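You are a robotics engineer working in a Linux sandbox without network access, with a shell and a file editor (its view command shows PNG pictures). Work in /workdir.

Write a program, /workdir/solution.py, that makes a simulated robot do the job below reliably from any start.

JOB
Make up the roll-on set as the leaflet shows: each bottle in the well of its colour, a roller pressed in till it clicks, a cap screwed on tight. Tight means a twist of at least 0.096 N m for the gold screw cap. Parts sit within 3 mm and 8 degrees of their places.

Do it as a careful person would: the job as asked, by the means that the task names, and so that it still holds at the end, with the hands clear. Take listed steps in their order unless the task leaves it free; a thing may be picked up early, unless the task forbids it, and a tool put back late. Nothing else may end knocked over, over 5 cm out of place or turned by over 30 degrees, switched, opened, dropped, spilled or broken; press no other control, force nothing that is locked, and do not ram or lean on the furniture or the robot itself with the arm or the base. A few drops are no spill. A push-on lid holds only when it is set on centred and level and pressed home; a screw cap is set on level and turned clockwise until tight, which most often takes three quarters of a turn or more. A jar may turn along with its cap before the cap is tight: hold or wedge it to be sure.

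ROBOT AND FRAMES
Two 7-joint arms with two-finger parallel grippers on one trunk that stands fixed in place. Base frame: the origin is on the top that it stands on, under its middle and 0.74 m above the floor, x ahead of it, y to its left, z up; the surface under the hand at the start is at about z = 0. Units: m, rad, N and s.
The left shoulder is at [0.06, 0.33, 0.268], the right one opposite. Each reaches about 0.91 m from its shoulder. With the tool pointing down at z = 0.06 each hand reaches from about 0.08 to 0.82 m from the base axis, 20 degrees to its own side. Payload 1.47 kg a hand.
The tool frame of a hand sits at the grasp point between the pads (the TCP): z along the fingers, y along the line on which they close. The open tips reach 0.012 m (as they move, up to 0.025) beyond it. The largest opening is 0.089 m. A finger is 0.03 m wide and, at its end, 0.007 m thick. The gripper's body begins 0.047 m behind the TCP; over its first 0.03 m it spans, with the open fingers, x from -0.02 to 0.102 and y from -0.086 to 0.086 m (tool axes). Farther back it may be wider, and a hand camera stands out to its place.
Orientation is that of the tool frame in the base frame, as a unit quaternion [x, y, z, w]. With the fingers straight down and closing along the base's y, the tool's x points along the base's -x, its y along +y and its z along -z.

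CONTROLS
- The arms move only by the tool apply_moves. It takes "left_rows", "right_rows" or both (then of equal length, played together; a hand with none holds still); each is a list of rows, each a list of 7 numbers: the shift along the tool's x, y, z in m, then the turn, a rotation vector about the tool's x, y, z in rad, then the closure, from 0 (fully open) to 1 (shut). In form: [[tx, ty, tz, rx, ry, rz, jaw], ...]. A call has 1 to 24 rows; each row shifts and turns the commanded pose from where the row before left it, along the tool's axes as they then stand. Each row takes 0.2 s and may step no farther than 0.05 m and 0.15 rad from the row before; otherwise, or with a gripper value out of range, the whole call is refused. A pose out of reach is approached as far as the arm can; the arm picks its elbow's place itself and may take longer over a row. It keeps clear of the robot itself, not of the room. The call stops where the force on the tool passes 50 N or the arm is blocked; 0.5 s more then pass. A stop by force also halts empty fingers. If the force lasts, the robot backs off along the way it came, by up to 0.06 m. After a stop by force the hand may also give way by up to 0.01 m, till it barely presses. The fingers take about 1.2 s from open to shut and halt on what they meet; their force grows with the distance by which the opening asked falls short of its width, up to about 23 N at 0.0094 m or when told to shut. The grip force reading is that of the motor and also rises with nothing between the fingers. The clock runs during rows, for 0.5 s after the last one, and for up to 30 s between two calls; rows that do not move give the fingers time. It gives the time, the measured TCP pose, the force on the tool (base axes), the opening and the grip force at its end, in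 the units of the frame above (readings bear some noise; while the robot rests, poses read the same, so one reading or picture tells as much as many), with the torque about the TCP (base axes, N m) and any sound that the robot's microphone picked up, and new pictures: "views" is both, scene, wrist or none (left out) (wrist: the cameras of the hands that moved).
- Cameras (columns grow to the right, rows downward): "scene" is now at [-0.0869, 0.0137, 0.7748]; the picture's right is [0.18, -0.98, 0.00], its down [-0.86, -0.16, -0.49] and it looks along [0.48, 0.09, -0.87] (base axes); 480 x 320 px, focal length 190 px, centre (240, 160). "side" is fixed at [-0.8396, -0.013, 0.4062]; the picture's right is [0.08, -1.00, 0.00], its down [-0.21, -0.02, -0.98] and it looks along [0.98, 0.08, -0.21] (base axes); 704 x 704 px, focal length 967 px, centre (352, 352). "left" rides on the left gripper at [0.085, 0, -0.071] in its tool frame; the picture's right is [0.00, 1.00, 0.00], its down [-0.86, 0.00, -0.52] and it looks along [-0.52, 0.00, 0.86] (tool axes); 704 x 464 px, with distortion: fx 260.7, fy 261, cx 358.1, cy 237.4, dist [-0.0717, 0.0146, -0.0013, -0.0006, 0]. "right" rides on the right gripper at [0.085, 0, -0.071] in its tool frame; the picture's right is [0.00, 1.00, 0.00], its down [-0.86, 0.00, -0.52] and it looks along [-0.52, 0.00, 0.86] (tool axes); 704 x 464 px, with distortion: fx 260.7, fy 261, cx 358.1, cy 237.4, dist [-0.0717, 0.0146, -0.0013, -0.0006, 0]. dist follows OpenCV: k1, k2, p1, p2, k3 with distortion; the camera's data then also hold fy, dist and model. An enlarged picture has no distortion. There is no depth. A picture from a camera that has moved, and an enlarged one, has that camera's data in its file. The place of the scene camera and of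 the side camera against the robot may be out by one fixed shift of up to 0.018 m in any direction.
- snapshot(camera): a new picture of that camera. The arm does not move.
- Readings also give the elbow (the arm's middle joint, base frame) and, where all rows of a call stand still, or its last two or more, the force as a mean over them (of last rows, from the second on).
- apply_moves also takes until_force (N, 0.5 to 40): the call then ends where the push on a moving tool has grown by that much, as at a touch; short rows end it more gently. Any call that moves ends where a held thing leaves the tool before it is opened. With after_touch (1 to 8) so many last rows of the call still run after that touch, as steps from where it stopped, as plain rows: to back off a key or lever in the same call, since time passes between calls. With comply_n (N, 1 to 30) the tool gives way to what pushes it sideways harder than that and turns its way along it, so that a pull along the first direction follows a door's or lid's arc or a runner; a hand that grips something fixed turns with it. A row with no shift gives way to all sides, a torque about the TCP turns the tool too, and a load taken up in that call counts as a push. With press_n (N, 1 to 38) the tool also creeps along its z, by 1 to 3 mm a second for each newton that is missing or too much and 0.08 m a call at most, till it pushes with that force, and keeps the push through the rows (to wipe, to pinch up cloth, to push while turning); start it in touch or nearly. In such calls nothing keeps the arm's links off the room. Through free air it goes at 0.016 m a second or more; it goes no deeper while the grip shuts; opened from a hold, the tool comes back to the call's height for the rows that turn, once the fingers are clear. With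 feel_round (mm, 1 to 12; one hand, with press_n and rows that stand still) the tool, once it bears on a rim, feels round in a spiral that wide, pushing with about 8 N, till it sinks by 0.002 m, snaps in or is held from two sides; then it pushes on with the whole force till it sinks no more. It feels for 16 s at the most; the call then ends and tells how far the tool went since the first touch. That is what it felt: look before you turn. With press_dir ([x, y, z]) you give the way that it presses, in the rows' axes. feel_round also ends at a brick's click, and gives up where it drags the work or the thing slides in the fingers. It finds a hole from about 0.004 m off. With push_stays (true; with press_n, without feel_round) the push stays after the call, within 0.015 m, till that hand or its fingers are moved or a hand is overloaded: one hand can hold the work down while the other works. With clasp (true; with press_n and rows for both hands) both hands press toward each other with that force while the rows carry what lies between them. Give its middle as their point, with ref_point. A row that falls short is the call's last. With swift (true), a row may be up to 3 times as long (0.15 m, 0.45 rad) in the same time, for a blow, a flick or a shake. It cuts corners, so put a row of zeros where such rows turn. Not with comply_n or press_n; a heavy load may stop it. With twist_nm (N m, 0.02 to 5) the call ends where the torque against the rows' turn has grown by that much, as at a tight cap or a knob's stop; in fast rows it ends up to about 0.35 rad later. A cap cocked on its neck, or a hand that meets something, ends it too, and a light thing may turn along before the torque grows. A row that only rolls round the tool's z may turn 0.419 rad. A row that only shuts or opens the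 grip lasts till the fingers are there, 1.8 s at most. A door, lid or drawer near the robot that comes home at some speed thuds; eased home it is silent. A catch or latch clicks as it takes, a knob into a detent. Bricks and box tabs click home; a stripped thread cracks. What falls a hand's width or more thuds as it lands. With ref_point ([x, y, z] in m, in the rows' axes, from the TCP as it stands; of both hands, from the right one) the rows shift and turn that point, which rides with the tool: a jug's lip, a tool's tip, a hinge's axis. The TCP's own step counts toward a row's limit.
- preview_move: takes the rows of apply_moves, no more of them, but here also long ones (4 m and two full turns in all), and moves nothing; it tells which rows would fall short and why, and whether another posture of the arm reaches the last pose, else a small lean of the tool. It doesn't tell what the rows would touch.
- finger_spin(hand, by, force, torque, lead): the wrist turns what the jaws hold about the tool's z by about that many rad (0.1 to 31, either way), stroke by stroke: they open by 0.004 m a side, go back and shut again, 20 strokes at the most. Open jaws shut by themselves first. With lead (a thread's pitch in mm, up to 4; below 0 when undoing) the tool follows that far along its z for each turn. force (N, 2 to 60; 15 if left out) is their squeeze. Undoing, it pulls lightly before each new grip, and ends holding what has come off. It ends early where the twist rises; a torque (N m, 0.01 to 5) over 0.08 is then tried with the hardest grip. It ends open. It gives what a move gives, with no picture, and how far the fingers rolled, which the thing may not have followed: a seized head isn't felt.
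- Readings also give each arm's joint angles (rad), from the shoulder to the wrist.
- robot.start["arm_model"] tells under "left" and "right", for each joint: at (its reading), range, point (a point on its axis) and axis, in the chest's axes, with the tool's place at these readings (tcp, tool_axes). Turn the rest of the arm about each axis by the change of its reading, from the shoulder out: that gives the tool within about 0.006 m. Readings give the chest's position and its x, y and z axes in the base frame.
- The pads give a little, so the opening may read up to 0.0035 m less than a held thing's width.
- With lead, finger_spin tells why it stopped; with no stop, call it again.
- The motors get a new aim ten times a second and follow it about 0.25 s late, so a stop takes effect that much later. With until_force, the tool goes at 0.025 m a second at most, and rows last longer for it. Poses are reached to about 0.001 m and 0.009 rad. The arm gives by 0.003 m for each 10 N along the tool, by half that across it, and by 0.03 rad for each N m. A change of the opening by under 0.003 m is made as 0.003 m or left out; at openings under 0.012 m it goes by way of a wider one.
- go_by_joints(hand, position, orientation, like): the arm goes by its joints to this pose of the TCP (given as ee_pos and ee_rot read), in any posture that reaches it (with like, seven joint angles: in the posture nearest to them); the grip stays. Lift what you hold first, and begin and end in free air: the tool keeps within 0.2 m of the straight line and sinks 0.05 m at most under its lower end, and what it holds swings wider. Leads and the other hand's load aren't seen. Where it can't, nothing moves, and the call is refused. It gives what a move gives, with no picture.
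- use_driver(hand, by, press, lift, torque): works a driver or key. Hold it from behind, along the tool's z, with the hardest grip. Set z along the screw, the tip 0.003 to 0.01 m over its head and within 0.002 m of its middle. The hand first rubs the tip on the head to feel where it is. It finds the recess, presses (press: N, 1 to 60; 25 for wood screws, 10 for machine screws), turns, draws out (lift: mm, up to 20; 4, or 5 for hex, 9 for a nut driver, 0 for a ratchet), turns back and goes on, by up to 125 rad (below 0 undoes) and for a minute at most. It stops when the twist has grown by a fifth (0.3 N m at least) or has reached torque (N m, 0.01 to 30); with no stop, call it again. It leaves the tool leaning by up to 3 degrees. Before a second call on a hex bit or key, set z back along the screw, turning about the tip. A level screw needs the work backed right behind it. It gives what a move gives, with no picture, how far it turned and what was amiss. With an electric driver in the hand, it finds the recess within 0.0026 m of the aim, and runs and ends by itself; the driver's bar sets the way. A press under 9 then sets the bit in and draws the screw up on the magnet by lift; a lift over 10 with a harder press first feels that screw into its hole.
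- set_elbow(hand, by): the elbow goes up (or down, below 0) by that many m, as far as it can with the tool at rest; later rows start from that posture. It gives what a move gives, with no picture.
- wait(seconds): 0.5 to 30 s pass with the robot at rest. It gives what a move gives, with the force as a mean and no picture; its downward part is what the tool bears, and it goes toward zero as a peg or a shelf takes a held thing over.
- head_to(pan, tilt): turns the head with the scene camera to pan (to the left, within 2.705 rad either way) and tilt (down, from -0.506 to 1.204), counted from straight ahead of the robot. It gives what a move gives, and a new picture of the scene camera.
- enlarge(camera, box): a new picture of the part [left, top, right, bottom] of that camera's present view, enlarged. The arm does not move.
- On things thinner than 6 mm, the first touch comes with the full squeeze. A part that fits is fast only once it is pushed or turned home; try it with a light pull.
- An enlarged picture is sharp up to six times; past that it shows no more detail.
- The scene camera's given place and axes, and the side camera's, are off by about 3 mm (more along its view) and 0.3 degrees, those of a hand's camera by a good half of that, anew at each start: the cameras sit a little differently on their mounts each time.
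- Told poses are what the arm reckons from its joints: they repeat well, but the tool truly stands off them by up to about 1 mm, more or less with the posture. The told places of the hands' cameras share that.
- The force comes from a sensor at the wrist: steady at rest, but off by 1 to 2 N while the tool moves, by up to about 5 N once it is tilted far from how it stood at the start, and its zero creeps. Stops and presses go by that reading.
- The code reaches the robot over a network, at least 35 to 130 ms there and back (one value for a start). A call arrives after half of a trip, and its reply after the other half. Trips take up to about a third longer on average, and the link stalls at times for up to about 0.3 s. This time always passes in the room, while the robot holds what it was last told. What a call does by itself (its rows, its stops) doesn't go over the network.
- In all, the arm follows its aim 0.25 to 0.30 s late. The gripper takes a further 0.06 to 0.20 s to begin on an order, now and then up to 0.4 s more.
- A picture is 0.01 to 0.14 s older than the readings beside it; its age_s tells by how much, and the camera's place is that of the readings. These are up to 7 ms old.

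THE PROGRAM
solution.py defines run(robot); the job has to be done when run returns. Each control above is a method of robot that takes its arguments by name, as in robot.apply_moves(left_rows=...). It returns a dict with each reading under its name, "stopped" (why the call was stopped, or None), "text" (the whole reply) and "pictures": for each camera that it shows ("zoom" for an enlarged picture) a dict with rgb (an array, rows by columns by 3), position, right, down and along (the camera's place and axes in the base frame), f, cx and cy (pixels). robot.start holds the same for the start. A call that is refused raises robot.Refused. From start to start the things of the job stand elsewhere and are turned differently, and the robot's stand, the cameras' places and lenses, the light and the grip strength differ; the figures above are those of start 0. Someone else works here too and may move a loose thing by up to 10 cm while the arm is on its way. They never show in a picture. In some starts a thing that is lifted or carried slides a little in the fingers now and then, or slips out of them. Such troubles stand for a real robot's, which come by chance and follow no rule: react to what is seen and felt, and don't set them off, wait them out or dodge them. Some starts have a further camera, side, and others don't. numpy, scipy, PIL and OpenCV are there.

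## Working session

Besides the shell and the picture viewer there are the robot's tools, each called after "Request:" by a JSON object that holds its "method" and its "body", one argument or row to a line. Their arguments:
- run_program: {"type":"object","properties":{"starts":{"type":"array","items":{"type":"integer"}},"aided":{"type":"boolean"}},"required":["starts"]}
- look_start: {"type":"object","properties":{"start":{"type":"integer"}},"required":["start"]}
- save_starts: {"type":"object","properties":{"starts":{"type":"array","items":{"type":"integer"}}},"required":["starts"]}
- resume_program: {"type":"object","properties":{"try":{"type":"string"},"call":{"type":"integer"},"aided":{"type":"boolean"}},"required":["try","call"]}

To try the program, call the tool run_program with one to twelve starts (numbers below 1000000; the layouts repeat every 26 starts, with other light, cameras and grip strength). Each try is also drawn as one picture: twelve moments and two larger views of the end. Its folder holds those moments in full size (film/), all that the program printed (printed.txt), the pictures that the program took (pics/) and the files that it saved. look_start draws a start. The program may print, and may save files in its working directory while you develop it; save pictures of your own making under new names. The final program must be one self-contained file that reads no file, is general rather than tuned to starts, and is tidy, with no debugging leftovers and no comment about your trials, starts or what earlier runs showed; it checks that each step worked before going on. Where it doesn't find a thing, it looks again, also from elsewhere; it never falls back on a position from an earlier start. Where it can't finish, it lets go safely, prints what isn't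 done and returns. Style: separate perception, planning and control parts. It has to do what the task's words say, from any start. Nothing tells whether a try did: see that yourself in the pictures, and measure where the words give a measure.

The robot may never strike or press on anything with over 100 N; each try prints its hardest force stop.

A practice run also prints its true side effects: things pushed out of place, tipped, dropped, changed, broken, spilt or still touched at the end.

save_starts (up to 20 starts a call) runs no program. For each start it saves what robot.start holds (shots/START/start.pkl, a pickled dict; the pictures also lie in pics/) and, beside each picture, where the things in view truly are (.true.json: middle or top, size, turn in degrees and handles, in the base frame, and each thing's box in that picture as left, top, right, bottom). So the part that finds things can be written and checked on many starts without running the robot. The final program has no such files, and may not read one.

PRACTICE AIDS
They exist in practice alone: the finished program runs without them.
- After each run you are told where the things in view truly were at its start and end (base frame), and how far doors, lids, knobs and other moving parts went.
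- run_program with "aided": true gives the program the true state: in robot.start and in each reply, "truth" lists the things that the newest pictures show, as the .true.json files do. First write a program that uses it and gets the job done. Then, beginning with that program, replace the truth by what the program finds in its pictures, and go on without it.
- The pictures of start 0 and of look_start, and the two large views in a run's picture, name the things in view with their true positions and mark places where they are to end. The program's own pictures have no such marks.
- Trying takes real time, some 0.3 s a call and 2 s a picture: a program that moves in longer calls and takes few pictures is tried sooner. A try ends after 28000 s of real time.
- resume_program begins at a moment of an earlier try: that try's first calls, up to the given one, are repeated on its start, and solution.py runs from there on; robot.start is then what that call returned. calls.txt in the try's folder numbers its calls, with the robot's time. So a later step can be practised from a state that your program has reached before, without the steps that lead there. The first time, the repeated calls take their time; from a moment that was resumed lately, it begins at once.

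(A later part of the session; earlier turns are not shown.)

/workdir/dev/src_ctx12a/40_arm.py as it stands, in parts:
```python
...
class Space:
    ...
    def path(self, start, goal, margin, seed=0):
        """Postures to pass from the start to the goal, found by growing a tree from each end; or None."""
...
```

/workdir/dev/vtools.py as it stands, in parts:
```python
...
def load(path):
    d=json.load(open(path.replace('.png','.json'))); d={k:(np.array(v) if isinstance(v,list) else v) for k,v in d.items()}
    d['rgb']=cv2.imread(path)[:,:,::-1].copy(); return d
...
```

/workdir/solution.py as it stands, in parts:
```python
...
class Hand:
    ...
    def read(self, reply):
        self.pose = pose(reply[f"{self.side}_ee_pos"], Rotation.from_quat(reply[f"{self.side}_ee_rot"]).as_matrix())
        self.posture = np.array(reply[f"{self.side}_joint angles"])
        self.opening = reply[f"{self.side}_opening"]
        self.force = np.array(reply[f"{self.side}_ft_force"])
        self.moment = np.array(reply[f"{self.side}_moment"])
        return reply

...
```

```bash
cd /workdir && cat dev/src/60_control.py dev/log.py dev/full.py dev/build.sh; sed -n 945,975p runs/061_start1029/calls.txt
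```

```text
# ======================================================================================
# CONTROL
# ======================================================================================

class Trouble(Exception):
    """A step did not work out."""


class NoWay(Trouble):
    """An arm found no clear way to a posture."""


class Hand:
    """One arm with its gripper and its camera.

    `load` is the part it holds, in the tool frame, and `trail` lists the postures that it has left on its way.
    """

    def __init__(self, robot, side):
        self.robot, self.side = robot, side
        self.arm = Arm(robot.start["arm_model"][side], np.array(robot.start["chest position"]))
        self.lens = robot.start["pictures"][side]
        self.camera = Camera()
        self.read(robot.start)
        self.aim, self.asked_opening = self.pose, FULL_OPENING
        self.load, self.load_width, self.trail = None, 0.0, []

    def read(self, reply):
        self.pose = pose(reply[f"{self.side}_ee_pos"], Rotation.from_quat(reply[f"{self.side}_ee_rot"]).as_matrix())
        self.posture = np.array(reply[f"{self.side}_joint angles"])
        self.opening = reply[f"{self.side}_opening"]
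        self.force = np.array(reply[f"{self.side}_ft_force"])
        self.moment = np.array(reply[f"{self.side}_moment"])
        return reply

    def settle(self, reply, aim=None):
        """Keep track of the commanded pose and of the load; after a stop or a push, only the measured pose is known."""
        astray = aim is None or reply["stopped"] or norm(aim[:3, 3] - self.pose[:3, 3]) > 1.2 * MM \
            or norm(rotation_between(aim, self.pose)) > 0.012
        self.aim = self.pose if astray else aim
        if self.load is not None and not self.holds(self.load_width):
            lost, self.load = self.load, None
            raise Trouble(f"the {lost.name} left the {self.side} hand")
        return reply

    def rest(self):
        self.settle(self.read(self.robot.wait(seconds=1)))

    def go(self, posture, tool=None, halvings=2):
        """Turn the joints evenly to a posture, in halves if need be; tell whether the arm got there."""
        start, tool = self.posture, self.arm.tool(posture) if tool is None else tool
        try:
            reply = self.read(self.robot.go_by_joints(
                hand=self.side, position=tool[:3, 3].tolist(), like=posture.tolist(),
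                orientation=Rotation.from_matrix(tool[:3, :3]).as_quat().tolist()))
        except self.robot.Refused:
            return halvings and self.go((self.posture + posture) / 2, None, halvings - 1) and self.go(posture, tool, halvings - 1)
        self.trail.append(start)
        if self.settle(reply, tool)["stopped"]:
            raise Trouble(f"the {self.side} arm was stopped: {reply['stopped']}")
        return np.abs(self.posture - posture).max() < 0.5

    def spheres(self):
        hand = hand_spheres(self.opening)
        return hand if self.load is None else np.vstack([hand, cover(self.load)])

    def fingers(self):
        return Body("fingers", fingers(self.opening), self.pose)

    def held(self):
        """The part in the hand, in the base frame."""
        return Part(self.load.colour, self.pose @ self.load.pose)

    def holds(self, width):
        return width - 0.005 < self.opening < width + 0.009

    def height_over(self, goal):
        return self.pose[2, 3] - goal[2, 3]

    def rows(self, goal, step):
        turning = rotation_between(self.aim, goal)
        shift = goal[:3, 3] - self.aim[:3, 3]
        count = int(min(24, max(norm(shift) / step, norm(turning) / 0.12) + 1))
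        stages = [between(self.aim, goal, i / count) for i in range(count)]
        return [[*(shift / count @ stage[:3, :3]), *(turning / count), self.closure] for stage in stages]

    @property
    def closure(self):
        return float(np.clip(1 - self.asked_opening / FULL_OPENING, 0, 1))

    def play(self, rows, **options):
        rows = np.array(rows, float).tolist()
        return self.read(self.robot.apply_moves(**{f"{self.side}_rows": rows}, **options))

    def slide(self, goal, step=0.025, **options):
        """Move the tool straight to a pose, and tell whether it got there without a stop."""
        return not self.settle(self.play(self.rows(goal, step), **options), goal)["stopped"]

    def come_to(self, goal):
        """Move the tool to a pose with a light touch, and tell whether it got there."""
        self.slide(goal, until_force=4)
        return norm(self.pose[:3, 3] - goal[:3, 3]) < 2.5 * MM

    def press(self, force, rows):
        """Creep straight down, or push with this force, giving way to the sides; tell whether something snapped."""
        reply = self.settle(self.play([[0, 0, 0, 0, 0, 0, self.closure]] * rows, press_n=force, comply_n=1,
                                      press_dir=(-self.pose[2, :3]).tolist()))
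        return any(sound in line for line in reply["text"].splitlines() if "heard" in line for sound in ("snap", "click"))

    def wipe(self, shift):
        """Move the tool slowly sideways while it presses lightly on what is under it."""
        self.settle(self.play(self.rows(shifted(self.aim, shift), 0.002), press_n=2, until_force=6))

    def sink(self, force, floor=-np.inf):
        """Push straight down until the tool sinks no more or is under the height `floor`."""
        for _ in range(4):
            before = self.pose[2, 3]
            self.press(force, 14)
            if self.pose[2, 3] < floor or before - self.pose[2, 3] < 1.5 * MM:
                return

    def spin(self, angle, torque):
        """Turn what stands between the fingers along its thread, and return by how much."""
        reply = self.settle(self.read(self.robot.finger_spin(
            hand=self.side, by=angle, torque=torque, lead=float(np.sign(angle)) * THREAD_PITCH / MM)))
        self.asked_opening = self.opening
        return abs(reply["fingers rolled"])

    def twist(self, torque):
        """Roll the shut tool on by small steps, and tell whether it comes to exert this torque."""
        before = self.moment
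        for _ in range(8):
            self.slide(self.aim @ pose(rotation=turn(Z, 0.04)))
            if abs((self.moment - before) @ self.pose[:3, 2]) > torque:
                return True
        return False

    def touch_down(self, goal, step=0.025):
        """Move the tool toward a pose until it touches something, and ease off."""
        if not self.slide(goal, step, until_force=3):
            self.slide(shifted(self.aim, 0.8 * MM * Z))

    def grip(self, opening):
        self.asked_opening = opening
        self.play([[0, 0, 0, 0, 0, 0, self.closure]])

    def grasp(self, load, width):
        """Shut the fingers on a part, and tell whether they met it."""
        self.grip(0)
        if self.holds(width):
            self.load, self.load_width = load, self.opening
        return self.load is not None

    def release(self, slack=0.012):
        self.load = None
        self.grip(min(self.opening + slack, FULL_OPENING))

    def look(self):
        return View(self.robot.snapshot(camera=self.side)["pictures"][self.side], self.camera)

    def zoom(self, point, radius):
        """An enlarged picture of the ball about a point."""
        local = to_local(self.pose @ CAMERA_MOUNT, point)
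        lens, (height, width) = self.lens, self.lens["rgb"].shape[:2]
        plane = local[:2] / max(local[2], 0.01)
        squared = min(plane @ plane, 3.0)
        pixel = (lens["cx"], lens["cy"]) + lens["f"] * plane * (1 + lens["dist"][0] * squared + lens["dist"][1] * squared ** 2)
        half = np.clip(lens["f"] * radius * np.sqrt(1 + squared) / max(local[2], 0.01) / height, 1 / 12, 0.49)
        half = half * np.array([width, height])
        pixel = np.clip(pixel, half, (width, height) - half)
        box = np.r_[pixel - half, pixel + half].round().astype(int).tolist()
        return View(self.robot.enlarge(camera=self.side, box=box)["pictures"]["zoom"], self.camera)


class Arms:
    """Moves the two arms through the room, clear of things and of each other."""

    def __init__(self, robot, hands, planner):
        self.robot, self.hands, self.planner = robot, hands, planner
        self.seeds = itertools.count()

    def postures(self):
        return {side: hand.posture for side, hand in self.hands.items()}

    def other(self, hand):
        return self.hands[OTHER[hand.side]]

    def room(self, hand):
        other = self.other(hand)
        occupied = self.planner.space(other.side, other.spheres()).occupied(other.posture, ARM_BERTH)
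        return self.planner.space(hand.side, hand.spheres(), occupied)

    def travel(self, hand, posture, tool=None):
        """Take a hand to a posture while the other one stays where it is.

        After a refusal it tries a wider way; if it does not get there, it goes back the way it came.
        """
        hand.trail = []
        for margin in (0.018, 0.033, 0.048):
            room = self.room(hand)
            path = room.path(hand.posture, posture, margin, next(self.seeds)) or []
            stops = [stop for a, b in zip(path, path[1:]) for stop in room.legs(a, b, hand.load is not None)]
            if stops and all(hand.go(stop) for stop in stops[:-1]) and hand.go(posture, tool):
                return
        for stop in hand.trail[::-1]:
            hand.go(stop)
        raise NoWay(f"there is no clear way for the {hand.side} arm")

    def bring(self, hand, posture, tool=None):
        """Take a hand to a posture, once the other one has made way."""
        other = self.other(hand)
        berth = self.planner.berth(hand.side, posture, self.postures())
        try:
            if berth is not None and berth is not other.posture:
                self.travel(other, berth)
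            self.travel(hand, posture, tool)
        except NoWay:
            self.park(hand)
            self.park(other, [] if berth is None else [berth])
            self.travel(hand, posture, tool)

    def rise(self, hand):
        """Lift a hand straight up, clear of whatever may stand beside it on the table."""
        if hand.pose[2, 3] < CLEAR_HEIGHT:
            hand.slide(shifted(hand.aim, (CLEAR_HEIGHT - hand.pose[2, 3]) * Z))

    def park(self, hand, preferred=()):
        """Take a hand high above the table, if there is a way."""
        for posture in [*preferred, *self.planner.parks(hand.side)][:4]:
            if np.abs(posture - hand.posture).max() < 0.2:
                return
            if self.room(hand).gaps(posture)[0] > 0.02:
                with contextlib.suppress(NoWay):
                    return self.travel(hand, posture)

    def turn_head(self, pan):
        """Turn the head, and its mast with it, once the hands are out of the way."""
        if abs(pan - self.planner.scene.pan) > 0.03:
            for hand in self.hands.values():
                self.park(hand)
            reply = self.robot.head_to(pan=float(pan), tilt=self.robot.start["head pan, tilt"][1])
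            self.planner.scene.turn_mast(reply["head pan, tilt"][0])


import time, pickle
np.set_printoptions(precision=4,suppress=True,linewidth=200)
T0=time.time(); RR=[None]
def note(*a):
    R=RR[0]
    with open('events.txt','a') as f: print('#%d t%.0f r%.0f'%(R.n,R.last['time'],time.time()-T0),*a,file=f)
class Logged:
    """dev: counts calls and prints stops and sounds"""
    def __init__(self,robot,verbose=False): self.r=robot; RR[0]=self; self.start=robot.start; self.Refused=robot.Refused; self.n=0; self.quiet=False; self.verbose=verbose; self.last=robot.start; self.truth=robot.start.get('truth')
    def __getattr__(self,name):
        f=getattr(self.r,name)
        def call(**k):
            try: rep=f(**k)
            except self.Refused as e:
                note('  refused',name,e)
                raise
            self.n+=1
            if 'time' in rep:
                self.last=rep; side=k.get('hand') or ('left' if 'left_rows' in k else 'right' if 'right_rows' in k else None)
                if side:
                    a={x:(np.round(v,3).tolist() if x in ('like','position') else np.round(np.sum(v,0)[:6],4).tolist()+[len(v),round(v[-1][6],2)] if 'rows' in x else v) for x,v in k.items() if x not in ('orientation','hand','press_dir')}
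                    with open('trace.txt','a') as t: print(self.n,rep['time'],name,side,a,'->',rep[side+'_ee_pos'],rep[side+'_joint angles'],rep[side+'_ft_force'],rep[side+'_opening'],rep['stopped'] or '',file=t)
            if rep.get('truth'): self.truth=rep['truth']
            snd=[l for l in rep['text'].split('\n') if 'sound' in l.lower() or 'hear' in l.lower()]
            if (rep.get('stopped') or snd) and not self.quiet: note('  %s: %s %s'%(name,(rep.get('stopped') or '').replace('; the commanded pose now lies on the row\'s line, as far along as the tool got','').replace('the force on the tool changed by as much as was asked','FORCE'),snd or ''))
            return rep
        return call
def things(R):
    t=R.truth; return t['things'] if isinstance(t,dict) else t
def true_near(R,p,word=''):
    T=[t for t in things(R) if word in t['name']]
    if not T: return None
    t=min(T,key=lambda t:norm(np.array(t['centre'])-p)); return (p-t['centre'])*1e3,t['tilt'],t['yaw']
def setup(robot):
    R=Logged(robot); hands={s:Hand(R,s) for s in OTHER}; A={s:h.arm for s,h in hands.items()}
    scene=Scene(A.values(),robot.start['head pan, tilt'][0]); P=Planner(A,scene); arms=Arms(R,hands,P); S=Surveyor(arms,P,scene); H=Handler(arms,P,scene,S)
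    return R,hands,scene,P,arms,S,H
def bare_hand(robot,side):
    R=Logged(robot); h=Hand.__new__(Hand); h.robot,h.side=R,side; h.read(robot.start); h.aim=h.pose; h.asked_opening=0; h.load=None
    return R,h
def tail(R): return ' | '.join(l for l in R.last['text'].split('\n') if not l.startswith(('left','right','chest','head','time')))

def checkpoint(R,hands,scene,name):
    parts=lambda L:[(p.colour,p.pose,p.flat) for p in L]
    st=dict(start=R.start,mast=scene.mast.pose,board=scene.board,wells=scene.wells,leaflet=scene.leaflet.pose,loose=parts(scene.loose),stacks=dict(scene.stacks),n=R.n,
        hands={s:dict(white=h.camera.white,offset=h.camera.offset,aim=h.aim,asked=h.asked_opening,load=h.load and (h.load.colour,h.load.pose)) for s,h in hands.items()})
    pickle.dump(st,open(f'ckpt_{name}.pkl','wb')); note('checkpoint',name,'call',R.n)
def restore(robot,path):
    st=pickle.load(open('/workdir/runs/'+path+'.pkl','rb'))
    class Shim:
        start=st['start']; Refused=robot.Refused
        def __getattr__(self,n): return getattr(robot,n)
    R,hands,scene,P,arms,S,H=setup(Shim()); R.n=st['n']
    M=st.get('mast',scene.mast.pose); scene.turn_mast(np.arctan2(M[1,0],M[0,0]))
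    scene.board,scene.wells,scene.leaflet=st['board'],st['wells'],Body('leaflet',LEAFLET,st['leaflet'])
    scene.loose=[Part(*p) for p in st['loose']]; scene.stacks={c:L if isinstance(L,int) else len(L) for c,L in st['stacks'].items()}
    rep=robot.start if 'left_ee_pos' in robot.start else R.wait(seconds=0.5)
    for s,h in hands.items():
        d=st['hands'][s]; h.read(rep); h.camera.white,h.camera.offset,h.aim,h.asked_opening=d['white'],d['offset'],d['aim'],d['asked']; h.load=d['load'] and Part(*d['load']); h.load_width=h.opening
    return R,hands,scene,P,arms,S,H
def explain(P,hand,other,q):
    sp=P.space(hand.side,hand.spheres()); c,r=sp.occupied(q); oc,orr=P.space(other.side,other.spheres()).occupied(other.posture); out={}
    for b in P.scene.robot_bodies:
        d=b.distance(c[2:])-r[2:]; out[b.name+'%.0f'%np.sign(b.centre[1])]=(round(d.min()*1e3),int(d.argmin()+2))
    d=norm(c[:,None]-oc)-r[:,None]-orr; out['other']=(round(d.min()*1e3),[int(i) for i in np.unravel_index(d.argmin(),d.shape)])
    return out
import traceback
RESUMES={}
MAX_REAL=3600; Job.MOST_SETBACKS=5
def instrument(R,job):
    global fit_held
    def truth_of(part):
        if not R.truth: return None
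        word=part.kind.name if part.kind is not BOTTLES else part.colour+' roll'
        T=[t for t in things(R) if word in t['name']]
        return min(T,key=lambda t:norm(np.array(t['centre'])-part.centre)) if T else None
    plain=fit_held; HELD=[]
    def fh(part,tool,views,freedom):
        got=plain(part,tool,views,freedom); t=truth_of(part); A=tool[:3,:3]
        note('  held',part.name,len(views),'fit',got and ((got.centre-part.centre)@A*1e3).round(1),got and round(((got.axis-part.axis)@A)@np.cross(Y,part.axis@A)/DEG,1),
             'true',t and (((np.array(t['centre'])-part.centre)@A*1e3).round(1),t['tilt'],round(angle_between(part.axis,Z)/DEG)))
        HELD.append(dict(n=R.n,colour=part.colour,pose=part.pose,tool=tool,truth=t,views=len(views),openings={s:h.opening for s,h in job.hands.items()},poses={s:h.pose for s,h in job.hands.items()},cams={s:(h.camera.white,h.camera.offset) for s,h in job.hands.items()}))
        pickle.dump(HELD,open('held.pkl','wb'))
        return got
    fit_held=fh
    def wrap(cls,name,before=None,after=None):
        f=getattr(cls,name)
        def g(*a,**k):
            if before: before(*a,**k)
            r=f(*a,**k)
            if after: after(r,*a,**k)
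            return r
        setattr(cls,name,g)
    G={}
    def lined(goal,F,hand,colour,*a):
        G['goal']=goal; t=truth_of(Part(colour,job.scene.well(colour))) if hand.load.kind is not BOTTLES else None
        note('  lined',hand.side,'well-true',t and ((to_world(goal,hand.load.centre)-t['centre'])[:2]*1e3).round(1),'dz %.1f'%((to_world(goal,hand.load.centre)[2]-job.scene.well(colour)[2,3]-a[0])*1e3))
    wrap(Fitter,'line_up',after=lined)
    wrap(Hand,'press',after=lambda r,h,f,rows: note('   press',f,((h.pose[:3,3]-G['goal'][:3,3])@G['goal'][:3,:3]*(1e3,1e3,-1e3)).round(1),h.force,r))
    wrap(Hand,'spin',after=lambda r,h,*a: note('   spin',r,((h.pose[:3,3]-G['goal'][:3,3])*1e3).round(1)))
    wrap(Hand,'twist',after=lambda r,h,*a: note('   twist',r,h.moment))
    wrap(Handler,'approach',before=lambda H,hand,pk: note(' pick',pk.part.name,pk.side,pk.use,pk.part.centre.round(3),'tilt %.0f flat %d cost %.1f open %.0f pitch %.0f lean %.0f back %.2f'%(angle_between(pk.part.axis,Z)/DEG,pk.part.flat,pk.cost,pk.opening*1e3,angle_between(pk.hold[:3,2],-Z)/DEG,angle_between(pk.tool[:3,2],-Z)/DEG,pk.back),pk.shove.round(3) if pk.use in (PUSH,ROLL) else ''))
    wrap(Handler,'confirmed',after=lambda r,H,hand,pk: r or note('  NOT AS THOUGHT','flipped' if any(p.colour==pk.part.colour for p in job.scene.loose) else 'gone'))
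    wrap(Handler,'seize',after=lambda r,H,hand,pk: note('  taken' if r else '  MISSED',hand.opening))
    wrap(Arms,'turn_head',before=lambda A,pan: abs(pan-job.scene.pan)>0.03 and note('  HEAD',round(pan,2)))
    wrap(Handler,'lay_down',before=lambda H,hand: note(' lay down',hand.load.name))
    wrap(Surveyor,'survey',after=lambda r,S,colours,*a: note('surveyed',[(p.colour,p.centre.round(3).tolist(),round(angle_between(p.axis,Z)/DEG),int(p.flat)) for p in job.scene.loose if p.colour in colours]))
    def attempt(self,action,*arguments):
        if time.time()-T0>MAX_REAL: self.setbacks=99
        if action in self.steps: checkpoint(R,job.hands,job.scene,str(R.n)); note('STEP',action.__name__,*arguments)
        try: action(*arguments)
        except self.failures as trouble:
            self.setbacks+=1; print(f'#{R.n} Setback: {trouble}'); note('SETBACK',trouble,[f.name for f in traceback.extract_tb(trouble.__traceback__) if f.name not in 'g']); return False
        return True
    Job.attempt=attempt
def run(robot):
    RESUME=next((p for t,p in RESUMES.items() if abs(t-robot.start['time'])<3),None)
    if RESUME:
        R,hands,scene,P,arms,S,H=restore(robot,RESUME); job=Job(R)
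        job.hands,job.scene,job.arms,job.surveyor,job.handler=hands,scene,arms,S,H; F=job.fitter=Fitter(arms,P,scene,H); job.steps=F.seat_bottle,F.press_roller,F.screw_cap
        S.first_survey=lambda: None
    else:
        R=Logged(robot); job=Job(R)
    instrument(R,job)
    job.do(); job.finish(); note('END'); print('refusals',sum('refused' in l for l in open('events.txt'))); print('real %.0f s'%(time.time()-T0))
#!/bin/bash
# usage: build.sh [extra dev files appended]
cd /workdir; cat dev/src/*.py > dev/sol.py; cat dev/sol.py "$@" > solution.py
945 1737.3 s go_by_joints
946 1739.0 s apply_moves
947 1739.1 s enlarge
948 1740.6 s apply_moves
949 1743.9 s apply_moves
950 1745.1 s apply_moves
951 1748.5 s apply_moves
952 1749.8 s apply_moves
953 1757.5 s go_by_joints
954 1759.0 s go_by_joints
955 1760.3 s go_by_joints
956 1761.4 s go_by_joints
957 1762.5 s go_by_joints
958 1763.5 s go_by_joints
959 1767.9 s go_by_joints
960 1769.5 s wait
961 1770.7 s apply_moves
962 1772.2 s wait
963 1773.7 s go_by_joints
964 1775.2 s go_by_joints
965 1776.5 s go_by_joints
966 1777.8 s go_by_joints
967 1778.8 s apply_moves
968 1783.3 s apply_moves
969 1784.1 s apply_moves
970 1785.3 s apply_moves
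971 1786.7 s apply_moves
972 1790.9 s go_by_joints
973 1791.0 s snapshot
974 1794.5 s go_by_joints
975 1794.5 s snapshot
```

```bash
cd /workdir && dev/build.sh dev/log.py dev/full.py && python3 -c "import ast;ast.parse(open('solution.py').read())"
```

```text
(no output)
```

Request:
{"method": "run_program", "body": {
  "starts": [1029,1025]
}}

```text
start 1029: the program ran to its end; ended at 1733 s after 941 calls; force stops 0; side effects: none; picture: runs/062_start1029/film.png
truly, at the start (base frame, m): purple roll-on bottle middle [0.414, -0.02, 0.03], turned -55.0 degrees; blue roll-on bottle middle [0.393, 0.308, 0.014], turned -36.0 degrees; green roll-on bottle middle [0.131, 0.011, 0.014], turned -4.0 degrees; red roll-on bottle middle [0.292, -0.137, 0.033], turned 45.0 degrees; roller ball insert middle [0.523, 0.169, 0.018], turned 101.0 degrees; roller ball insert middle [0.612, 0.24, 0.018], turned 106.0 degrees; roller ball insert middle [0.341, -0.064, 0.008], turned -44.0 degrees; roller ball insert middle [0.196, 0.044, 0.008], turned 63.0 degrees; gold screw cap middle [0.57, 0.198, 0.022], turned -135.0 degrees; gold screw cap middle [0.54, 0.387, 0.013], turned 148.0 degrees; gold screw cap middle [0.129, -0.143, 0.022], turned -19.0 degrees; gold screw cap middle [0.055, -0.201, 0.016], turned -134.0 degrees; roll-on set leaflet middle [0.518, -0.071, 0.133], turned -138.0 degrees; marble oil stand middle [0.339, 0.064, 0.024], turned -135.0 degrees; roll-on board middle [0.339, 0.064, 0.011], turned -135.0 degrees
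truly, at the end (base frame, m): purple roll-on bottle middle [0.407, 0.131, 0.052], turned 43.0 degrees; blue roll-on bottle middle [0.362, 0.086, 0.052], turned -137.0 degrees; green roll-on bottle middle [0.317, 0.041, 0.052], turned 133.0 degrees; red roll-on bottle middle [0.272, -0.004, 0.052], turned 133.0 degrees; roller ball insert middle [0.317, 0.041, 0.088], turned 31.0 degrees; roller ball insert middle [0.272, -0.004, 0.088], turned -150.0 degrees; roller ball insert middle [0.407, 0.131, 0.088], turned -128.0 degrees; roller ball insert middle [0.362, 0.086, 0.088], turned 32.0 degrees; gold screw cap middle [0.317, 0.041, 0.09], turned 73.0 degrees; gold screw cap middle [0.272, -0.004, 0.09], turned 47.0 degrees; gold screw cap middle [0.362, 0.086, 0.09], turned 46.0 degrees; gold screw cap middle [0.407, 0.131, 0.09], turned -31.0 degrees; marble oil stand middle [0.34, 0.064, 0.024], turned -135.0 degrees; roll-on set leaflet middle [0.518, -0.071, 0.133], turned -138.0 degrees; roll-on board middle [0.34, 0.064, 0.011], turned -135.0 degrees
#77 Setback: the right hand did not get the red bottle
#643 Setback: the right hand missed the pale roller
The set is made up.
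refusals 3
real 3603 s

start 1025: the program ran to its end; ended at 1192 s after 706 calls; force stops 0; side effects: none; picture: runs/062_start1025/film.png
truly, at the start (base frame, m): purple roll-on bottle middle [0.523, 0.161, 0.033], turned 72.0 degrees; blue roll-on bottle middle [0.19, 0.166, 0.014], turned 76.0 degrees; green roll-on bottle middle [0.19, -0.035, 0.042], turned 128.0 degrees; red roll-on bottle middle [0.325, 0.021, 0.042], turned -19.0 degrees; roller ball insert middle [0.445, 0.297, 0.024], turned -135.0 degrees; roller ball insert middle [0.354, 0.238, 0.017], turned 63.0 degrees; roller ball insert middle [0.42, 0.09, 0.008], turned 166.0 degrees; roller ball insert middle [0.139, -0.104, 0.017], turned 120.0 degrees; gold screw cap middle [0.657, 0.462, 0.013], turned 64.0 degrees; gold screw cap middle [0.57, 0.344, 0.022], turned 82.0 degrees; gold screw cap middle [0.066, -0.118, 0.018], turned -135.0 degrees; gold screw cap middle [0.105, -0.048, 0.022], turned -157.0 degrees; roll-on set leaflet middle [0.51, -0.018, 0.133], turned -132.0 degrees; marble oil stand middle [0.339, 0.134, 0.024], turned -135.0 degrees; roll-on board middle [0.339, 0.134, 0.011], turned -135.0 degrees
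truly, at the end (base frame, m): purple roll-on bottle middle [0.408, 0.202, 0.052], turned -137.0 degrees; blue roll-on bottle middle [0.362, 0.157, 0.052], turned 133.0 degrees; green roll-on bottle middle [0.317, 0.112, 0.052], turned -137.0 degrees; red roll-on bottle middle [0.272, 0.066, 0.052], turned 43.0 degrees; roller ball insert middle [0.272, 0.066, 0.088], turned 89.0 degrees; roller ball insert middle [0.362, 0.157, 0.088], turned -117.0 degrees; roller ball insert middle [0.408, 0.202, 0.088], turned -127.0 degrees; roller ball insert middle [0.317, 0.112, 0.088], turned -125.0 degrees; gold screw cap middle [0.317, 0.112, 0.09], turned 172.0 degrees; gold screw cap middle [0.272, 0.066, 0.09], turned 41.0 degrees; gold screw cap middle [0.408, 0.202, 0.09], turned -143.0 degrees; gold screw cap middle [0.362, 0.157, 0.09], turned 47.0 degrees; marble oil stand middle [0.34, 0.134, 0.024], turned -135.0 degrees; roll-on set leaflet middle [0.51, -0.018, 0.133], turned -132.0 degrees; roll-on board middle [0.34, 0.134, 0.011], turned -135.0 degrees
#66 Setback: the red bottle left the left hand
#637 Setback: the gold cap left the right hand
The set is made up.
refusals 1
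real 2504 s
```

```bash
cd /workdir && dev/build.sh && cmp solution.py dev/final_061.py && echo clean; uptime; nproc; tail -70 runs/062_start1029/events.txt | cut -c1-260; ls runs/061_start1029/pics | tail -60 | tr '\n' ' '
```

```text
clean
 06:25:38 up 20:59,  0 users,  load average: 0.00, 0.01, 0.06
2
#693 t1002 r1973   NOT AS THOUGHT flipped
#693 t1002 r1974  pick pale roller left pass [0.216 0.244 0.009] tilt 100 flat 1 cost 3.6 open 22 pitch 90 lean 18 back 0.08 
#699 t1013 r1990   taken 0.0112
#707 t1025 r2018   held pale roller 1 fit [-2.2  0.2  1.3] 0.6 true None
#709 t1026 r2022   held pale roller 2 fit [-0.  -0.   1.3] 1.2 true None
#721 t1042 r2055   held pale roller 1 fit [ 0.2 -0.2 -0.9] 0.4 true None
#722 t1042 r2057   lined right well-true None dz 1.9
#725 t1049 r2070    press 4 [-0.5 -0.3 -0.6] [ 0.7 -1.3  4.2] False
#726 t1050 r2074    press 9 [-0.8 -0.7 -0.7] [ 0.3 -2.1  9.7] False
#727 t1052 r2079    press 12 [-0.8 -0.6 -0.8] [ 0.8 -1.7 12.1] False
#728 t1054 r2083    press 15 [-0.9 -0.4 -0.9] [ 1.3 -1.1 14.5] False
#729 t1056 r2088   apply_moves:  ['heard: snap']
#729 t1056 r2088    press 18 [-0.9  0.1 -1.8] [ 0.4 -2.1 17.7] True
#732 t1059 r2095 checkpoint 732 call 732
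#732 t1059 r2095 STEP screw_cap red
#732 t1059 r2095  pick gold cap left pass [0.54  0.387 0.013] tilt 90 flat 1 cost 1.3 open 38 pitch 90 lean 0 back 0.08 
#738 t1068 r2111   taken 0.0252
#745 t1088 r2162   held gold cap 1 fit [ 1.6  1.7 -0. ] -0.0 true None
#747 t1089 r2166   held gold cap 2 fit [-1.5  2.1  0.4] -0.3 true None
#756 t1102 r2198   held gold cap 1 fit [-0.5  0.  -4. ] -0.3 true None
#757 t1102 r2200   lined right well-true None dz 1.3
#760 t1108 r2213    press 4 [0.1 0.  3.2] [ 1.1 -1.   0.8] False
#763 t1169 r2341   finger_spin: the twist at the wrist rose to the torque asked for 
#763 t1169 r2341    spin 12.217 [-0.8  1.8 -2.2]
#766 t1172 r2349    twist True [0.16 0.27 0.17]
#768 t1174 r2353 checkpoint 768 call 768
#768 t1174 r2353 STEP screw_cap green
#768 t1174 r2354  pick gold cap left pass [0.571 0.198 0.022] tilt 90 flat 1 cost 1.4 open 38 pitch 90 lean 0 back 0.08 
#772 t1180 r2363   NOT AS THOUGHT flipped
#772 t1180 r2364  pick gold cap left pass [0.57  0.199 0.022] tilt 90 flat 1 cost 1.5 open 38 pitch 90 lean 0 back 0.08 
#778 t1191 r2383   taken 0.0252
#786 t1203 r2412   held gold cap 1 fit [-0.2 -0.5  1.2] 3.1 true None
#788 t1205 r2417   held gold cap 2 fit [-1.6 -0.   1.4] 2.7 true None
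#798 t1219 r2449   held gold cap 1 fit [ 0.1  0.  -0.6] 0.2 true None
#799 t1219 r2451   lined right well-true None dz 1.1
#802 t1225 r2462    press 4 [ 0.  -0.2  5.1] [ 1.1 -1.   1.8] False
#805 t1286 r2585   finger_spin: the twist at the wrist rose to the torque asked for 
#805 t1286 r2585    spin 12.182 [-0.7 -0.4 -5.5]
#808 t1289 r2593    twist True [0.11 0.25 0.19]
#810 t1291 r2597 checkpoint 810 call 810
#810 t1291 r2597 STEP screw_cap blue
#810 t1291 r2598  pick gold cap right pass [ 0.13  -0.144  0.022] tilt 90 flat 1 cost 2.1 open 38 pitch 90 lean 15 back 0.08 
#816 t1301 r2612   taken 0.0252
#824 t1311 r2637   held gold cap 1 fit [ 1.6 -1.2 -0.2] 2.0 true None
#826 t1312 r2640   held gold cap 2 fit [ 1.1 -1.1 -0.2] 1.8 true None
#838 t1332 r2687   held gold cap 1 fit [-0.1  0.  -1.3] 0.1 true None
#839 t1332 r2689   lined left well-true None dz 1.4
#842 t1338 r2700    press 4 [ 0.2 -0.1 -1.8] [-0.6  0.9  2.9] False
#845 t1399 r2825   finger_spin: the twist at the wrist rose to the torque asked for 
#845 t1399 r2825    spin 12.27 [-0.3  0.4 -6.7]
#848 t1402 r2833    twist True [-0.01  0.05  0.18]
#850 t1404 r2837 checkpoint 850 call 850
#850 t1404 r2837 STEP screw_cap purple
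#850 t1404 r2848  pick gold cap right shift [ 0.054 -0.202  0.016] tilt 180 flat 1 cost 6.5 open 38 pitch 165 lean 15 back 0.08 
#851 t1416 r2887  pick gold cap right shift [ 0.054 -0.202  0.016] tilt 180 flat 1 cost 6.9 open 38 pitch 165 lean 15 back 0.16 
#852 t1443 r2949  pick gold cap right push [ 0.054 -0.202  0.016] tilt 180 flat 1 cost 8.4 open 0 pitch 145 lean 35 back 0.08 [-0.061  0.035  0.   ]
#871 t1504 r3038 surveyed [('gold', [-0.002, -0.166, 0.016], 180, 1)]
#871 t1504 r3046  pick gold cap right pass [-0.002 -0.166  0.016] tilt 180 flat 1 cost 2.6 open 38 pitch 180 lean 0 back 0.08 
#873 t1518 r3065   refused go_by_joints it found no way there; nothing moved
#881 t1530 r3085   taken 0.0255
#890 t1605 r3285   refused go_by_joints it found no way there; nothing moved
#908 t1634 r3366   held gold cap 1 fit [-0.5  1.7 -1. ] -6.6 true None
#910 t1636 r3372   held gold cap 2 fit [-0.5  1.4  0.2] -6.2 true None
#924 t1655 r3424   held gold cap 1 fit [ 0.5 -0.2  0.2] 0.6 true None
#925 t1655 r3426   lined left well-true None dz 1.8
#928 t1662 r3442    press 4 [0.9 0.3 3.7] [0.7 0.5 3.9] False
#931 t1723 r3582   finger_spin: the twist at the wrist rose to the torque asked for 
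#931 t1723 r3582    spin 12.322 [-0.4  0.2 -9.6]
#935 t1727 r3593    twist True [0.05 0.02 0.23]
#938 t1733 r3603 END
816_zoom.json 816_zoom.png 828_zoom.json 828_zoom.png 829_zoom.json 829_zoom.png 845_zoom.json 845_zoom.png 849_zoom.json 849_zoom.png 860_zoom.json 860_zoom.png 862_zoom.json 862_zoom.png 873_zoom.json 873_zoom.png 874_zoom.json 874_zoom.png 889_zoom.json 889_zoom.png 900_zoom.json 900_zoom.png 902_zoom.json 902_zoom.png 914_zoom.json 914_zoom.png 915_zoom.json 915_zoom.png 955_zoom.json 955_zoom.png 962_left.json 962_left.png 965_right.json 965_right.png 966_zoom.json 966_zoom.png 968_left.json 968_left.png 970_right.json 970_right.png 971_zoom.json 971_zoom.png 986_left.json 986_left.png 988_right.json 988_right.png 990_left.json 990_left.png 992_right.json 992_right.png 993_zoom.json 993_zoom.png 994_zoom.json 994_zoom.png 995_zoom.json 995_zoom.png 997_left.json 997_left.png 999_right.json 999_right.png 
```

```bash
cd /workdir && awk '$1>=871 && $1<=910' runs/062_start1029/trace.txt | cut -c1-300; python3 - <<'E'
import glob,json,os
p='runs/061_start1029/'
calls=[l.split() for l in open(p+'calls.txt')]
pc=[c for c in calls if c[3] in('enlarge','snapshot','head_to')]
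fs=sorted(glob.glob(p+'pics/*.json'),key=lambda f:int(os.path.basename(f).split('_')[0]))
fs=[f for f in fs if not os.path.basename(f).startswith('000')]
print(len(pc),len(fs))
for c,f in zip(pc,fs):
    if int(c[0])>858:
        j=json.load(open(f)); print(c,os.path.basename(f),j.get('position'),j.get('along'))
E
```

```text
872 1514.0 apply_moves right {'right_rows': [0.0, 0.0, 0.0, 0.0, 0.0, 0.0, 1, 0.57]} -> [0.27, -0.0776, 0.3197] [0.848, -0.515, 0.021, 2.258, 0.014, 1.398, 1.646] [1.7, -1.1, 0.9] 0.0367 
873 1518.0 go_by_joints right {'position': [0.263, 0.107, 0.153], 'like': [1.739, -0.07, -0.514, 2.631, 0.551, -0.055, 2.29]} -> [0.2624, 0.107, 0.1531] [1.71, -0.065, -0.469, 2.621, 0.649, -0.052, 2.208] [3.1, -1.6, 0.5] 0.0367 
874 1519.7 go_by_joints right {'position': [0.305, 0.041, 0.167], 'like': [2.17, 0.155, -0.759, 2.813, 0.868, -0.78, 2.571]} -> [0.3051, 0.0406, 0.1667] [2.19, 0.155, -0.78, 2.813, 0.866, -0.777, 2.576] [4.0, -3.0, -0.1] 0.0367 
875 1521.3 go_by_joints right {'position': [0.263, -0.035, 0.324], 'like': [2.631, 0.375, -1.049, 3.005, 1.087, -1.508, 2.934]} -> [0.2626, -0.0347, 0.3244] [2.587, 0.337, -1.011, 3.004, 1.073, -1.538, 2.909] [3.8, -3.5, -0.4] 0.0367 
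876 1524.0 go_by_joints right {'position': [-0.026, -0.139, 0.108], 'like': [2.78, -0.393, -0.566, 2.731, 2.73, -0.654, 2.611]} -> [-0.026, -0.1387, 0.1082] [2.721, -0.375, -0.524, 2.726, 2.765, -0.644, 2.564] [2.2, -0.9, 0.6] 0.0367 
877 1525.0 go_by_joints right {'position': [-0.003, -0.166, 0.126], 'like': [2.803, -0.45, -0.643, 2.713, 2.78, -0.831, 2.658]} -> [-0.0028, -0.1665, 0.126] [2.677, -0.412, -0.559, 2.705, 2.847, -0.813, 2.562] [1.5, -1.1, 1.0] 0.0367 
879 1526.2 apply_moves right {'right_rows': [-0.0018, -0.0006, 0.03, 0.0025, -0.0005, -0.0536, 2, 0.57]} -> [-0.0006, -0.1679, 0.0954] [2.73, -0.333, -0.639, 2.745, 2.833, -0.696, 2.506] [1.7, -1.2, 1.0] 0.0367 
880 1528.8 apply_moves right {'right_rows': [0.0, 0.0, 0.05, 0.0, 0.0, 0.0, 3, 0.57], 'until_force': 4} -> [-0.0008, -0.1671, 0.0457] [2.786, -0.12, -0.775, 2.766, 2.955, -0.473, 2.328] [1.8, -1.0, 1.0] 0.0367 
881 1530.2 apply_moves right {'right_rows': [0.0, 0.0, 0.0, 0.0, 0.0, 0.0, 1, 1.0]} -> [-0.0007, -0.1671, 0.0457] [2.786, -0.12, -0.775, 2.766, 2.955, -0.473, 2.328] [1.6, -1.1, 1.0] 0.0255 
882 1532.2 apply_moves right {'right_rows': [0.0, 0.0, -0.08, 0.0, 0.0, 0.0, 7, 1.0]} -> [-0.0004, -0.1673, 0.1258] [2.698, -0.422, -0.578, 2.71, 2.829, -0.819, 2.527] [1.8, -1.0, 0.9] 0.0255 
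883 1533.1 apply_moves left {'left_rows': [0.0, 0.0, 0.0, 0.0, 0.0, 0.0, 1, 0.59]} -> [0.496, 0.1484, 0.3204] [0.663, -0.026, -0.265, 1.805, -0.003, 1.361, -0.382] [-0.2, 0.0, 0.1] 0.0374 
884 1567.5 go_by_joints left {'position': [0.355, 0.278, 0.33], 'like': [-0.331, -0.664, 0.354, 2.286, 0.216, 1.49, 2.902]} -> [0.3552, 0.2781, 0.3301] [-0.33, -0.665, 0.353, 2.288, 0.215, 1.491, 2.902] [0.0, 0.0, 0.1] 0.0374 
885 1598.6 go_by_joints right {'position': [-0.022, -0.118, 0.125], 'like': [2.62, -0.454, -0.462, 2.726, 2.721, -0.637, 2.321]} -> [-0.0223, -0.118, 0.1251] [2.592, -0.443, -0.443, 2.723, 2.74, -0.634, 2.297] [1.9, -0.4, 1.0] 0.0255 
886 1599.9 go_by_joints right {'position': [0.123, -0.119, 0.162], 'like': [2.178, -0.561, -0.28, 2.794, 2.459, -0.856, 2.245]} -> [0.1237, -0.1186, 0.1616] [2.203, -0.564, -0.307, 2.793, 2.45, -0.864, 2.25] [2.4, -1.8, 0.5] 0.0255 
887 1601.0 go_by_joints right {'position': [0.192, -0.14, 0.192], 'like': [1.957, -0.614, -0.19, 2.828, 2.327, -0.965, 2.207]} -> [0.1924, -0.1393, 0.1923] [1.963, -0.616, -0.197, 2.827, 2.323, -0.969, 2.206] [2.8, -2.7, 0.1] 0.0255 
888 1602.0 go_by_joints right {'position': [0.251, -0.175, 0.231], 'like': [1.735, -0.667, -0.099, 2.862, 2.196, -1.075, 2.169]} -> [0.2512, -0.1758, 0.2311] [1.745, -0.672, -0.11, 2.862, 2.192, -1.08, 2.168] [3.3, -3.5, 0.0] 0.0255 
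889 1603.6 go_by_joints right {'position': [0.291, -0.084, 0.271], 'like': [1.594, -0.683, -0.121, 2.801, 1.897, -0.747, 1.535]} -> [0.2906, -0.0834, 0.2712] [1.525, -0.679, -0.072, 2.794, 1.93, -0.709, 1.506] [3.7, -3.0, -0.3] 0.0255 
890 1605.1 go_by_joints right {'position': [0.314, -0.016, 0.33], 'like': [1.453, -0.699, -0.143, 2.739, 1.598, -0.42, 0.901]} -> [0.3141, -0.0154, 0.3309] [1.485, -0.703, -0.168, 2.738, 1.593, -0.438, 0.901] [3.8, -2.4, 0.0] 0.0255 
891 1606.3 go_by_joints right {'position': [0.319, 0.008, 0.36], 'like': [1.398, -0.709, -0.166, 2.708, 1.446, -0.265, 0.584]} -> [0.3187, 0.008, 0.3594] [1.367, -0.707, -0.143, 2.714, 1.428, -0.248, 0.613] [3.9, -2.2, 0.4] 0.0255 
892 1607.5 go_by_joints right {'position': [0.32, 0.024, 0.384], 'like': [1.311, -0.715, -0.165, 2.678, 1.299, -0.092, 0.267]} -> [0.3194, 0.024, 0.384] [1.314, -0.716, -0.166, 2.677, 1.302, -0.093, 0.265] [3.4, -1.2, -0.3] 0.0255 
893 1609.2 go_by_joints right {'position': [0.315, 0.033, 0.411], 'like': [1.17, -0.731, -0.187, 2.617, 1.001, 0.236, -0.366]} -> [0.3151, 0.033, 0.411] [1.159, -0.73, -0.178, 2.615, 1.009, 0.241, -0.368] [3.4, -0.8, 0.3] 0.0255 
894 1610.8 go_by_joints right {'position': [0.312, 0.01, 0.405], 'like': [1.029, -0.747, -0.209, 2.555, 0.702, 0.563, -1.0]} -> [0.3121, 0.0098, 0.4046] [1.021, -0.745, -0.202, 2.553, 0.703, 0.567, -0.995] [3.1, -0.5, 0.0] 0.0255 
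895 1612.3 go_by_joints right {'position': [0.318, -0.051, 0.375], 'like': [0.887, -0.762, -0.231, 2.494, 0.403, 0.891, -1.634]} -> [0.3178, -0.0508, 0.3752] [0.888, -0.763, -0.229, 2.494, 0.398, 0.888, -1.627] [2.6, -0.6, 0.3] 0.0255 
896 1613.8 go_by_joints right {'position': [0.326, -0.152, 0.343], 'like': [0.746, -0.778, -0.253, 2.433, 0.104, 1.218, -2.268]} -> [0.3261, -0.1523, 0.3427] [0.754, -0.778, -0.257, 2.431, 0.098, 1.218, -2.264] [2.2, -1.1, 0.4] 0.0255 
897 1615.3 go_by_joints right {'position': [0.316, -0.285, 0.33], 'like': [0.605, -0.794, -0.275, 2.371, -0.195, 1.546, -2.902]} -> [0.3159, -0.2848, 0.3298] [0.618, -0.798, -0.284, 2.372, -0.199, 1.546, -2.894] [1.3, -1.4, 0.5] 0.0255 
898 1617.1 go_by_joints right {'position': [0.245, -0.152, 0.287], 'like': [0.644, -0.619, -0.258, 2.458, 0.361, 1.545, -2.857]} -> [0.2447, -0.1512, 0.287] [0.663, -0.623, -0.272, 2.459, 0.354, 1.539, -2.848] [1.0, 1.1, 0.9] 0.0252 
899 1618.5 go_by_joints right {'position': [0.201, -0.045, 0.295], 'like': [0.671, -0.439, -0.232, 2.543, 0.921, 1.543, -2.82]} -> [0.2013, -0.0443, 0.295] [0.677, -0.44, -0.237, 2.543, 0.92, 1.539, -2.817] [0.8, 2.9, 0.9] 0.0252 
900 1620.0 go_by_joints right {'position': [0.219, 0.031, 0.309], 'like': [0.697, -0.26, -0.206, 2.629, 1.48, 1.542, -2.783]} -> [0.2191, 0.0314, 0.3096] [0.695, -0.264, -0.202, 2.63, 1.48, 1.538, -2.78] [1.4, 3.1, 0.6] 0.0252 
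901 1621.1 go_by_joints right {'position': [0.25, 0.054, 0.304], 'like': [0.711, -0.17, -0.193, 2.672, 1.76, 1.541, -2.764]} -> [0.2501, 0.0538, 0.3038] [0.717, -0.164, -0.202, 2.67, 1.758, 1.546, -2.768] [1.2, 2.3, 0.2] 0.0252 
902 1622.2 go_by_joints right {'position': [0.29, 0.063, 0.286], 'like': [0.724, -0.08, -0.181, 2.714, 2.04, 1.54, -2.746]} -> [0.2901, 0.0632, 0.2851] [0.735, -0.077, -0.19, 2.714, 2.042, 1.543, -2.749] [2.0, 1.6, -0.1] 0.0252 
903 1623.9 go_by_joints right {'position': [0.288, 0.115, 0.262], 'like': [0.908, 0.043, -0.199, 2.631, 2.226, 1.472, -2.005]} -> [0.2884, 0.1156, 0.2622] [0.806, 0.047, -0.094, 2.63, 2.229, 1.473, -2.009] [2.3, 1.3, 0.0] 0.0252 
904 1625.5 go_by_joints right {'position': [0.273, 0.166, 0.231], 'like': [1.093, 0.166, -0.217, 2.548, 2.412, 1.403, -1.264]} -> [0.2726, 0.1661, 0.2303] [1.002, 0.166, -0.124, 2.548, 2.412, 1.395, -1.278] [2.2, 0.8, -0.1] 0.0252 
905 1627.1 go_by_joints right {'position': [0.243, 0.212, 0.193], 'like': [1.277, 0.289, -0.236, 2.465, 2.598, 1.335, -0.523]} -> [0.2427, 0.2119, 0.1923] [1.218, 0.288, -0.176, 2.464, 2.594, 1.332, -0.536] [2.3, 0.6, -0.1] 0.0252 
906 1628.7 go_by_joints right {'position': [0.2, 0.25, 0.15], 'like': [1.462, 0.411, -0.254, 2.382, 2.784, 1.266, 0.218]} -> [0.2002, 0.2502, 0.1497] [1.395, 0.41, -0.192, 2.381, 2.772, 1.264, 0.195] [2.6, 0.9, 0.0] 0.0252 
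907 1634.5 go_by_joints left {'position': [0.175, 0.359, 0.15], 'like': [-0.894, 0.292, -0.29, 2.589, 0.414, 1.853, -1.538]} -> [0.1753, 0.3598, 0.1499] [-0.888, 0.297, -0.298, 2.588, 0.417, 1.855, -1.541] [0.1, 0.3, 0.1] 0.0374 
909 1635.7 apply_moves left {'left_rows': [0.0242, 0.0072, 0.0289, 0.1177, -0.0135, 0.0018, 2, 0.59]} -> [0.1992, 0.3294, 0.1565] [-0.808, 0.096, -0.253, 2.697, 0.504, 1.773, -1.426] [0.1, -0.2, 0.1] 0.0374 
359 359
['881', '1503.2', 's', 'enlarge'] 955_zoom.json [0.0544, -0.0937, 0.1557] [0.2018, -0.685, -0.7]
['888', '1518.5', 's', 'snapshot'] 962_left.json [0.3898, 0.2971, 0.3909] [0.3651, -0.3633, -0.8572]
['891', '1522.4', 's', 'snapshot'] 965_right.json [0.1216, 0.0289, 0.3917] [0.3643, -0.3679, -0.8556]
['892', '1522.6', 's', 'enlarge'] 966_zoom.json [0.1217, 0.0288, 0.3916] [0.364, -0.3682, -0.8556]
['894', '1526.8', 's', 'snapshot'] 968_left.json [0.5566, 0.0888, 0.3904] [-0.3662, 0.3633, -0.8566]
['896', '1530.9', 's', 'snapshot'] 970_right.json [0.3305, -0.1383, 0.3907] [-0.3673, 0.3671, -0.8546]
['897', '1531.1', 's', 'enlarge'] 971_zoom.json [0.3305, -0.1383, 0.3907] [-0.3674, 0.3669, -0.8546]
['910', '1667.5', 's', 'snapshot'] 986_left.json [0.3898, 0.297, 0.39] [0.3678, -0.3678, -0.854]
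['912', '1670.3', 's', 'snapshot'] 988_right.json [0.1211, 0.0285, 0.3913] [0.3667, -0.3685, -0.8543]
['914', '1672.4', 's', 'snapshot'] 990_left.json [0.3887, 0.297, 0.3899] [0.3671, -0.3687, -0.854]
['916', '1673.4', 's', 'snapshot'] 992_right.json [0.1204, 0.0285, 0.3912] [0.3667, -0.3682, -0.8544]
['917', '1673.5', 's', 'enlarge'] 993_zoom.json [0.1204, 0.0285, 0.3912] [0.3667, -0.3682, -0.8544]
['918', '1673.6', 's', 'enlarge'] 994_zoom.json [0.1204, 0.0284, 0.3912] [0.3666, -0.3682, -0.8544]
['919', '1673.7', 's', 'enlarge'] 995_zoom.json [0.1204, 0.0284, 0.3912] [0.3666, -0.3682, -0.8544]
['921', '1677.9', 's', 'snapshot'] 997_left.json [0.5551, 0.0885, 0.3911] [-0.3646, 0.3627, -0.8576]
['923', '1682.1', 's', 'snapshot'] 999_right.json [0.3292, -0.1391, 0.3911] [-0.3647, 0.3678, -0.8554]
['924', '1682.3', 's', 'enlarge'] 1000_zoom.json [0.3292, -0.139, 0.3912] [-0.3648, 0.3675, -0.8555]
['927', '1702.8', 's', 'enlarge'] 1003_zoom.json [0.1285, -0.1838, 0.1761] [-0.5915, 0.0077, -0.8062]
['934', '1717.4', 's', 'snapshot'] 1011_left.json [0.3896, 0.2973, 0.3907] [0.366, -0.369, -0.8543]
['937', '1722.7', 's', 'snapshot'] 1014_right.json [0.1206, 0.0283, 0.3911] [0.3686, -0.3642, -0.8553]
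['938', '1722.8', 's', 'enlarge'] 1015_zoom.json [0.1206, 0.0282, 0.3912] [0.3686, -0.3642, -0.8553]
['940', '1727.1', 's', 'snapshot'] 1017_left.json [0.5562, 0.0885, 0.3907] [-0.3704, 0.3616, -0.8556]
['942', '1731.2', 's', 'snapshot'] 1019_right.json [0.3296, -0.1388, 0.3913] [-0.3663, 0.3678, -0.8547]
['943', '1731.3', 's', 'enlarge'] 1020_zoom.json [0.3295, -0.1385, 0.3913] [-0.3665, 0.3675, -0.8547]
['947', '1739.1', 's', 'enlarge'] 1024_zoom.json [0.0614, -0.1766, 0.1972] [-0.5016, 0.12, -0.8567]
['973', '1791.0', 's', 'snapshot'] 1051_left.json [0.3894, 0.2972, 0.3909] [0.3657, -0.3667, -0.8555]
['975', '1794.5', 's', 'snapshot'] 1053_right.json [0.1205, 0.0281, 0.3909] [0.3688, -0.3685, -0.8533]
['977', '1796.8', 's', 'snapshot'] 1055_left.json [0.3885, 0.296, 0.3907] [0.3648, -0.3673, -0.8556]
['978', '1797.0', 's', 'enlarge'] 1056_zoom.json [0.3885, 0.2961, 0.3908] [0.3649, -0.3673, -0.8555]
['980', '1797.9', 's', 'snapshot'] 1058_right.json [0.1206, 0.027, 0.3906] [0.3681, -0.3691, -0.8534]
['981', '1798.1', 's', 'enlarge'] 1059_zoom.json [0.1206, 0.027, 0.3906] [0.3681, -0.3691, -0.8534]
['983', '1802.3', 's', 'snapshot'] 1062_left.json [0.5551, 0.0879, 0.3907] [-0.3657, 0.3629, -0.8571]
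['984', '1802.5', 's', 'enlarge'] 1063_zoom.json [0.5552, 0.088, 0.3908] [-0.3659, 0.3625, -0.8572]
['986', '1806.6', 's', 'snapshot'] 1065_right.json [0.3295, -0.1394, 0.3908] [-0.3683, 0.3687, -0.8535]
['987', '1806.8', 's', 'enlarge'] 1066_zoom.json [0.3295, -0.1393, 0.3908] [-0.3685, 0.3683, -0.8536]
['988', '1806.9', 's', 'enlarge'] 1067_zoom.json [0.3295, -0.1393, 0.3908] [-0.3686, 0.3683, -0.8536]
['989', '1807.2', 's', 'enlarge'] 1068_zoom.json [0.3295, -0.1393, 0.3908] [-0.3687, 0.3682, -0.8536]
['992', '1812.6', 's', 'enlarge'] 1071_zoom.json [0.3203, 0.1359, 0.1972] [-0.3532, 0.3744, -0.8573]
['1008', '1836.5', 's', 'enlarge'] 1087_zoom.json [0.3975, 0.3799, 0.1999] [-0.8757, -0.4828, 0.0023]
['1010', '1837.7', 's', 'enlarge'] 1089_zoom.json [0.4034, 0.3396, 0.2005] [-0.8868, -0.4622, 0.0028]
['1022', '1853.9', 's', 'enlarge'] 1101_zoom.json [0.4489, 0.0569, 0.2478] [-0.2579, 0.4459, -0.8572]
['1023', '1854.1', 's', 'enlarge'] 1102_zoom.json [0.4491, 0.0572, 0.2478] [-0.2586, 0.4457, -0.8571]
```

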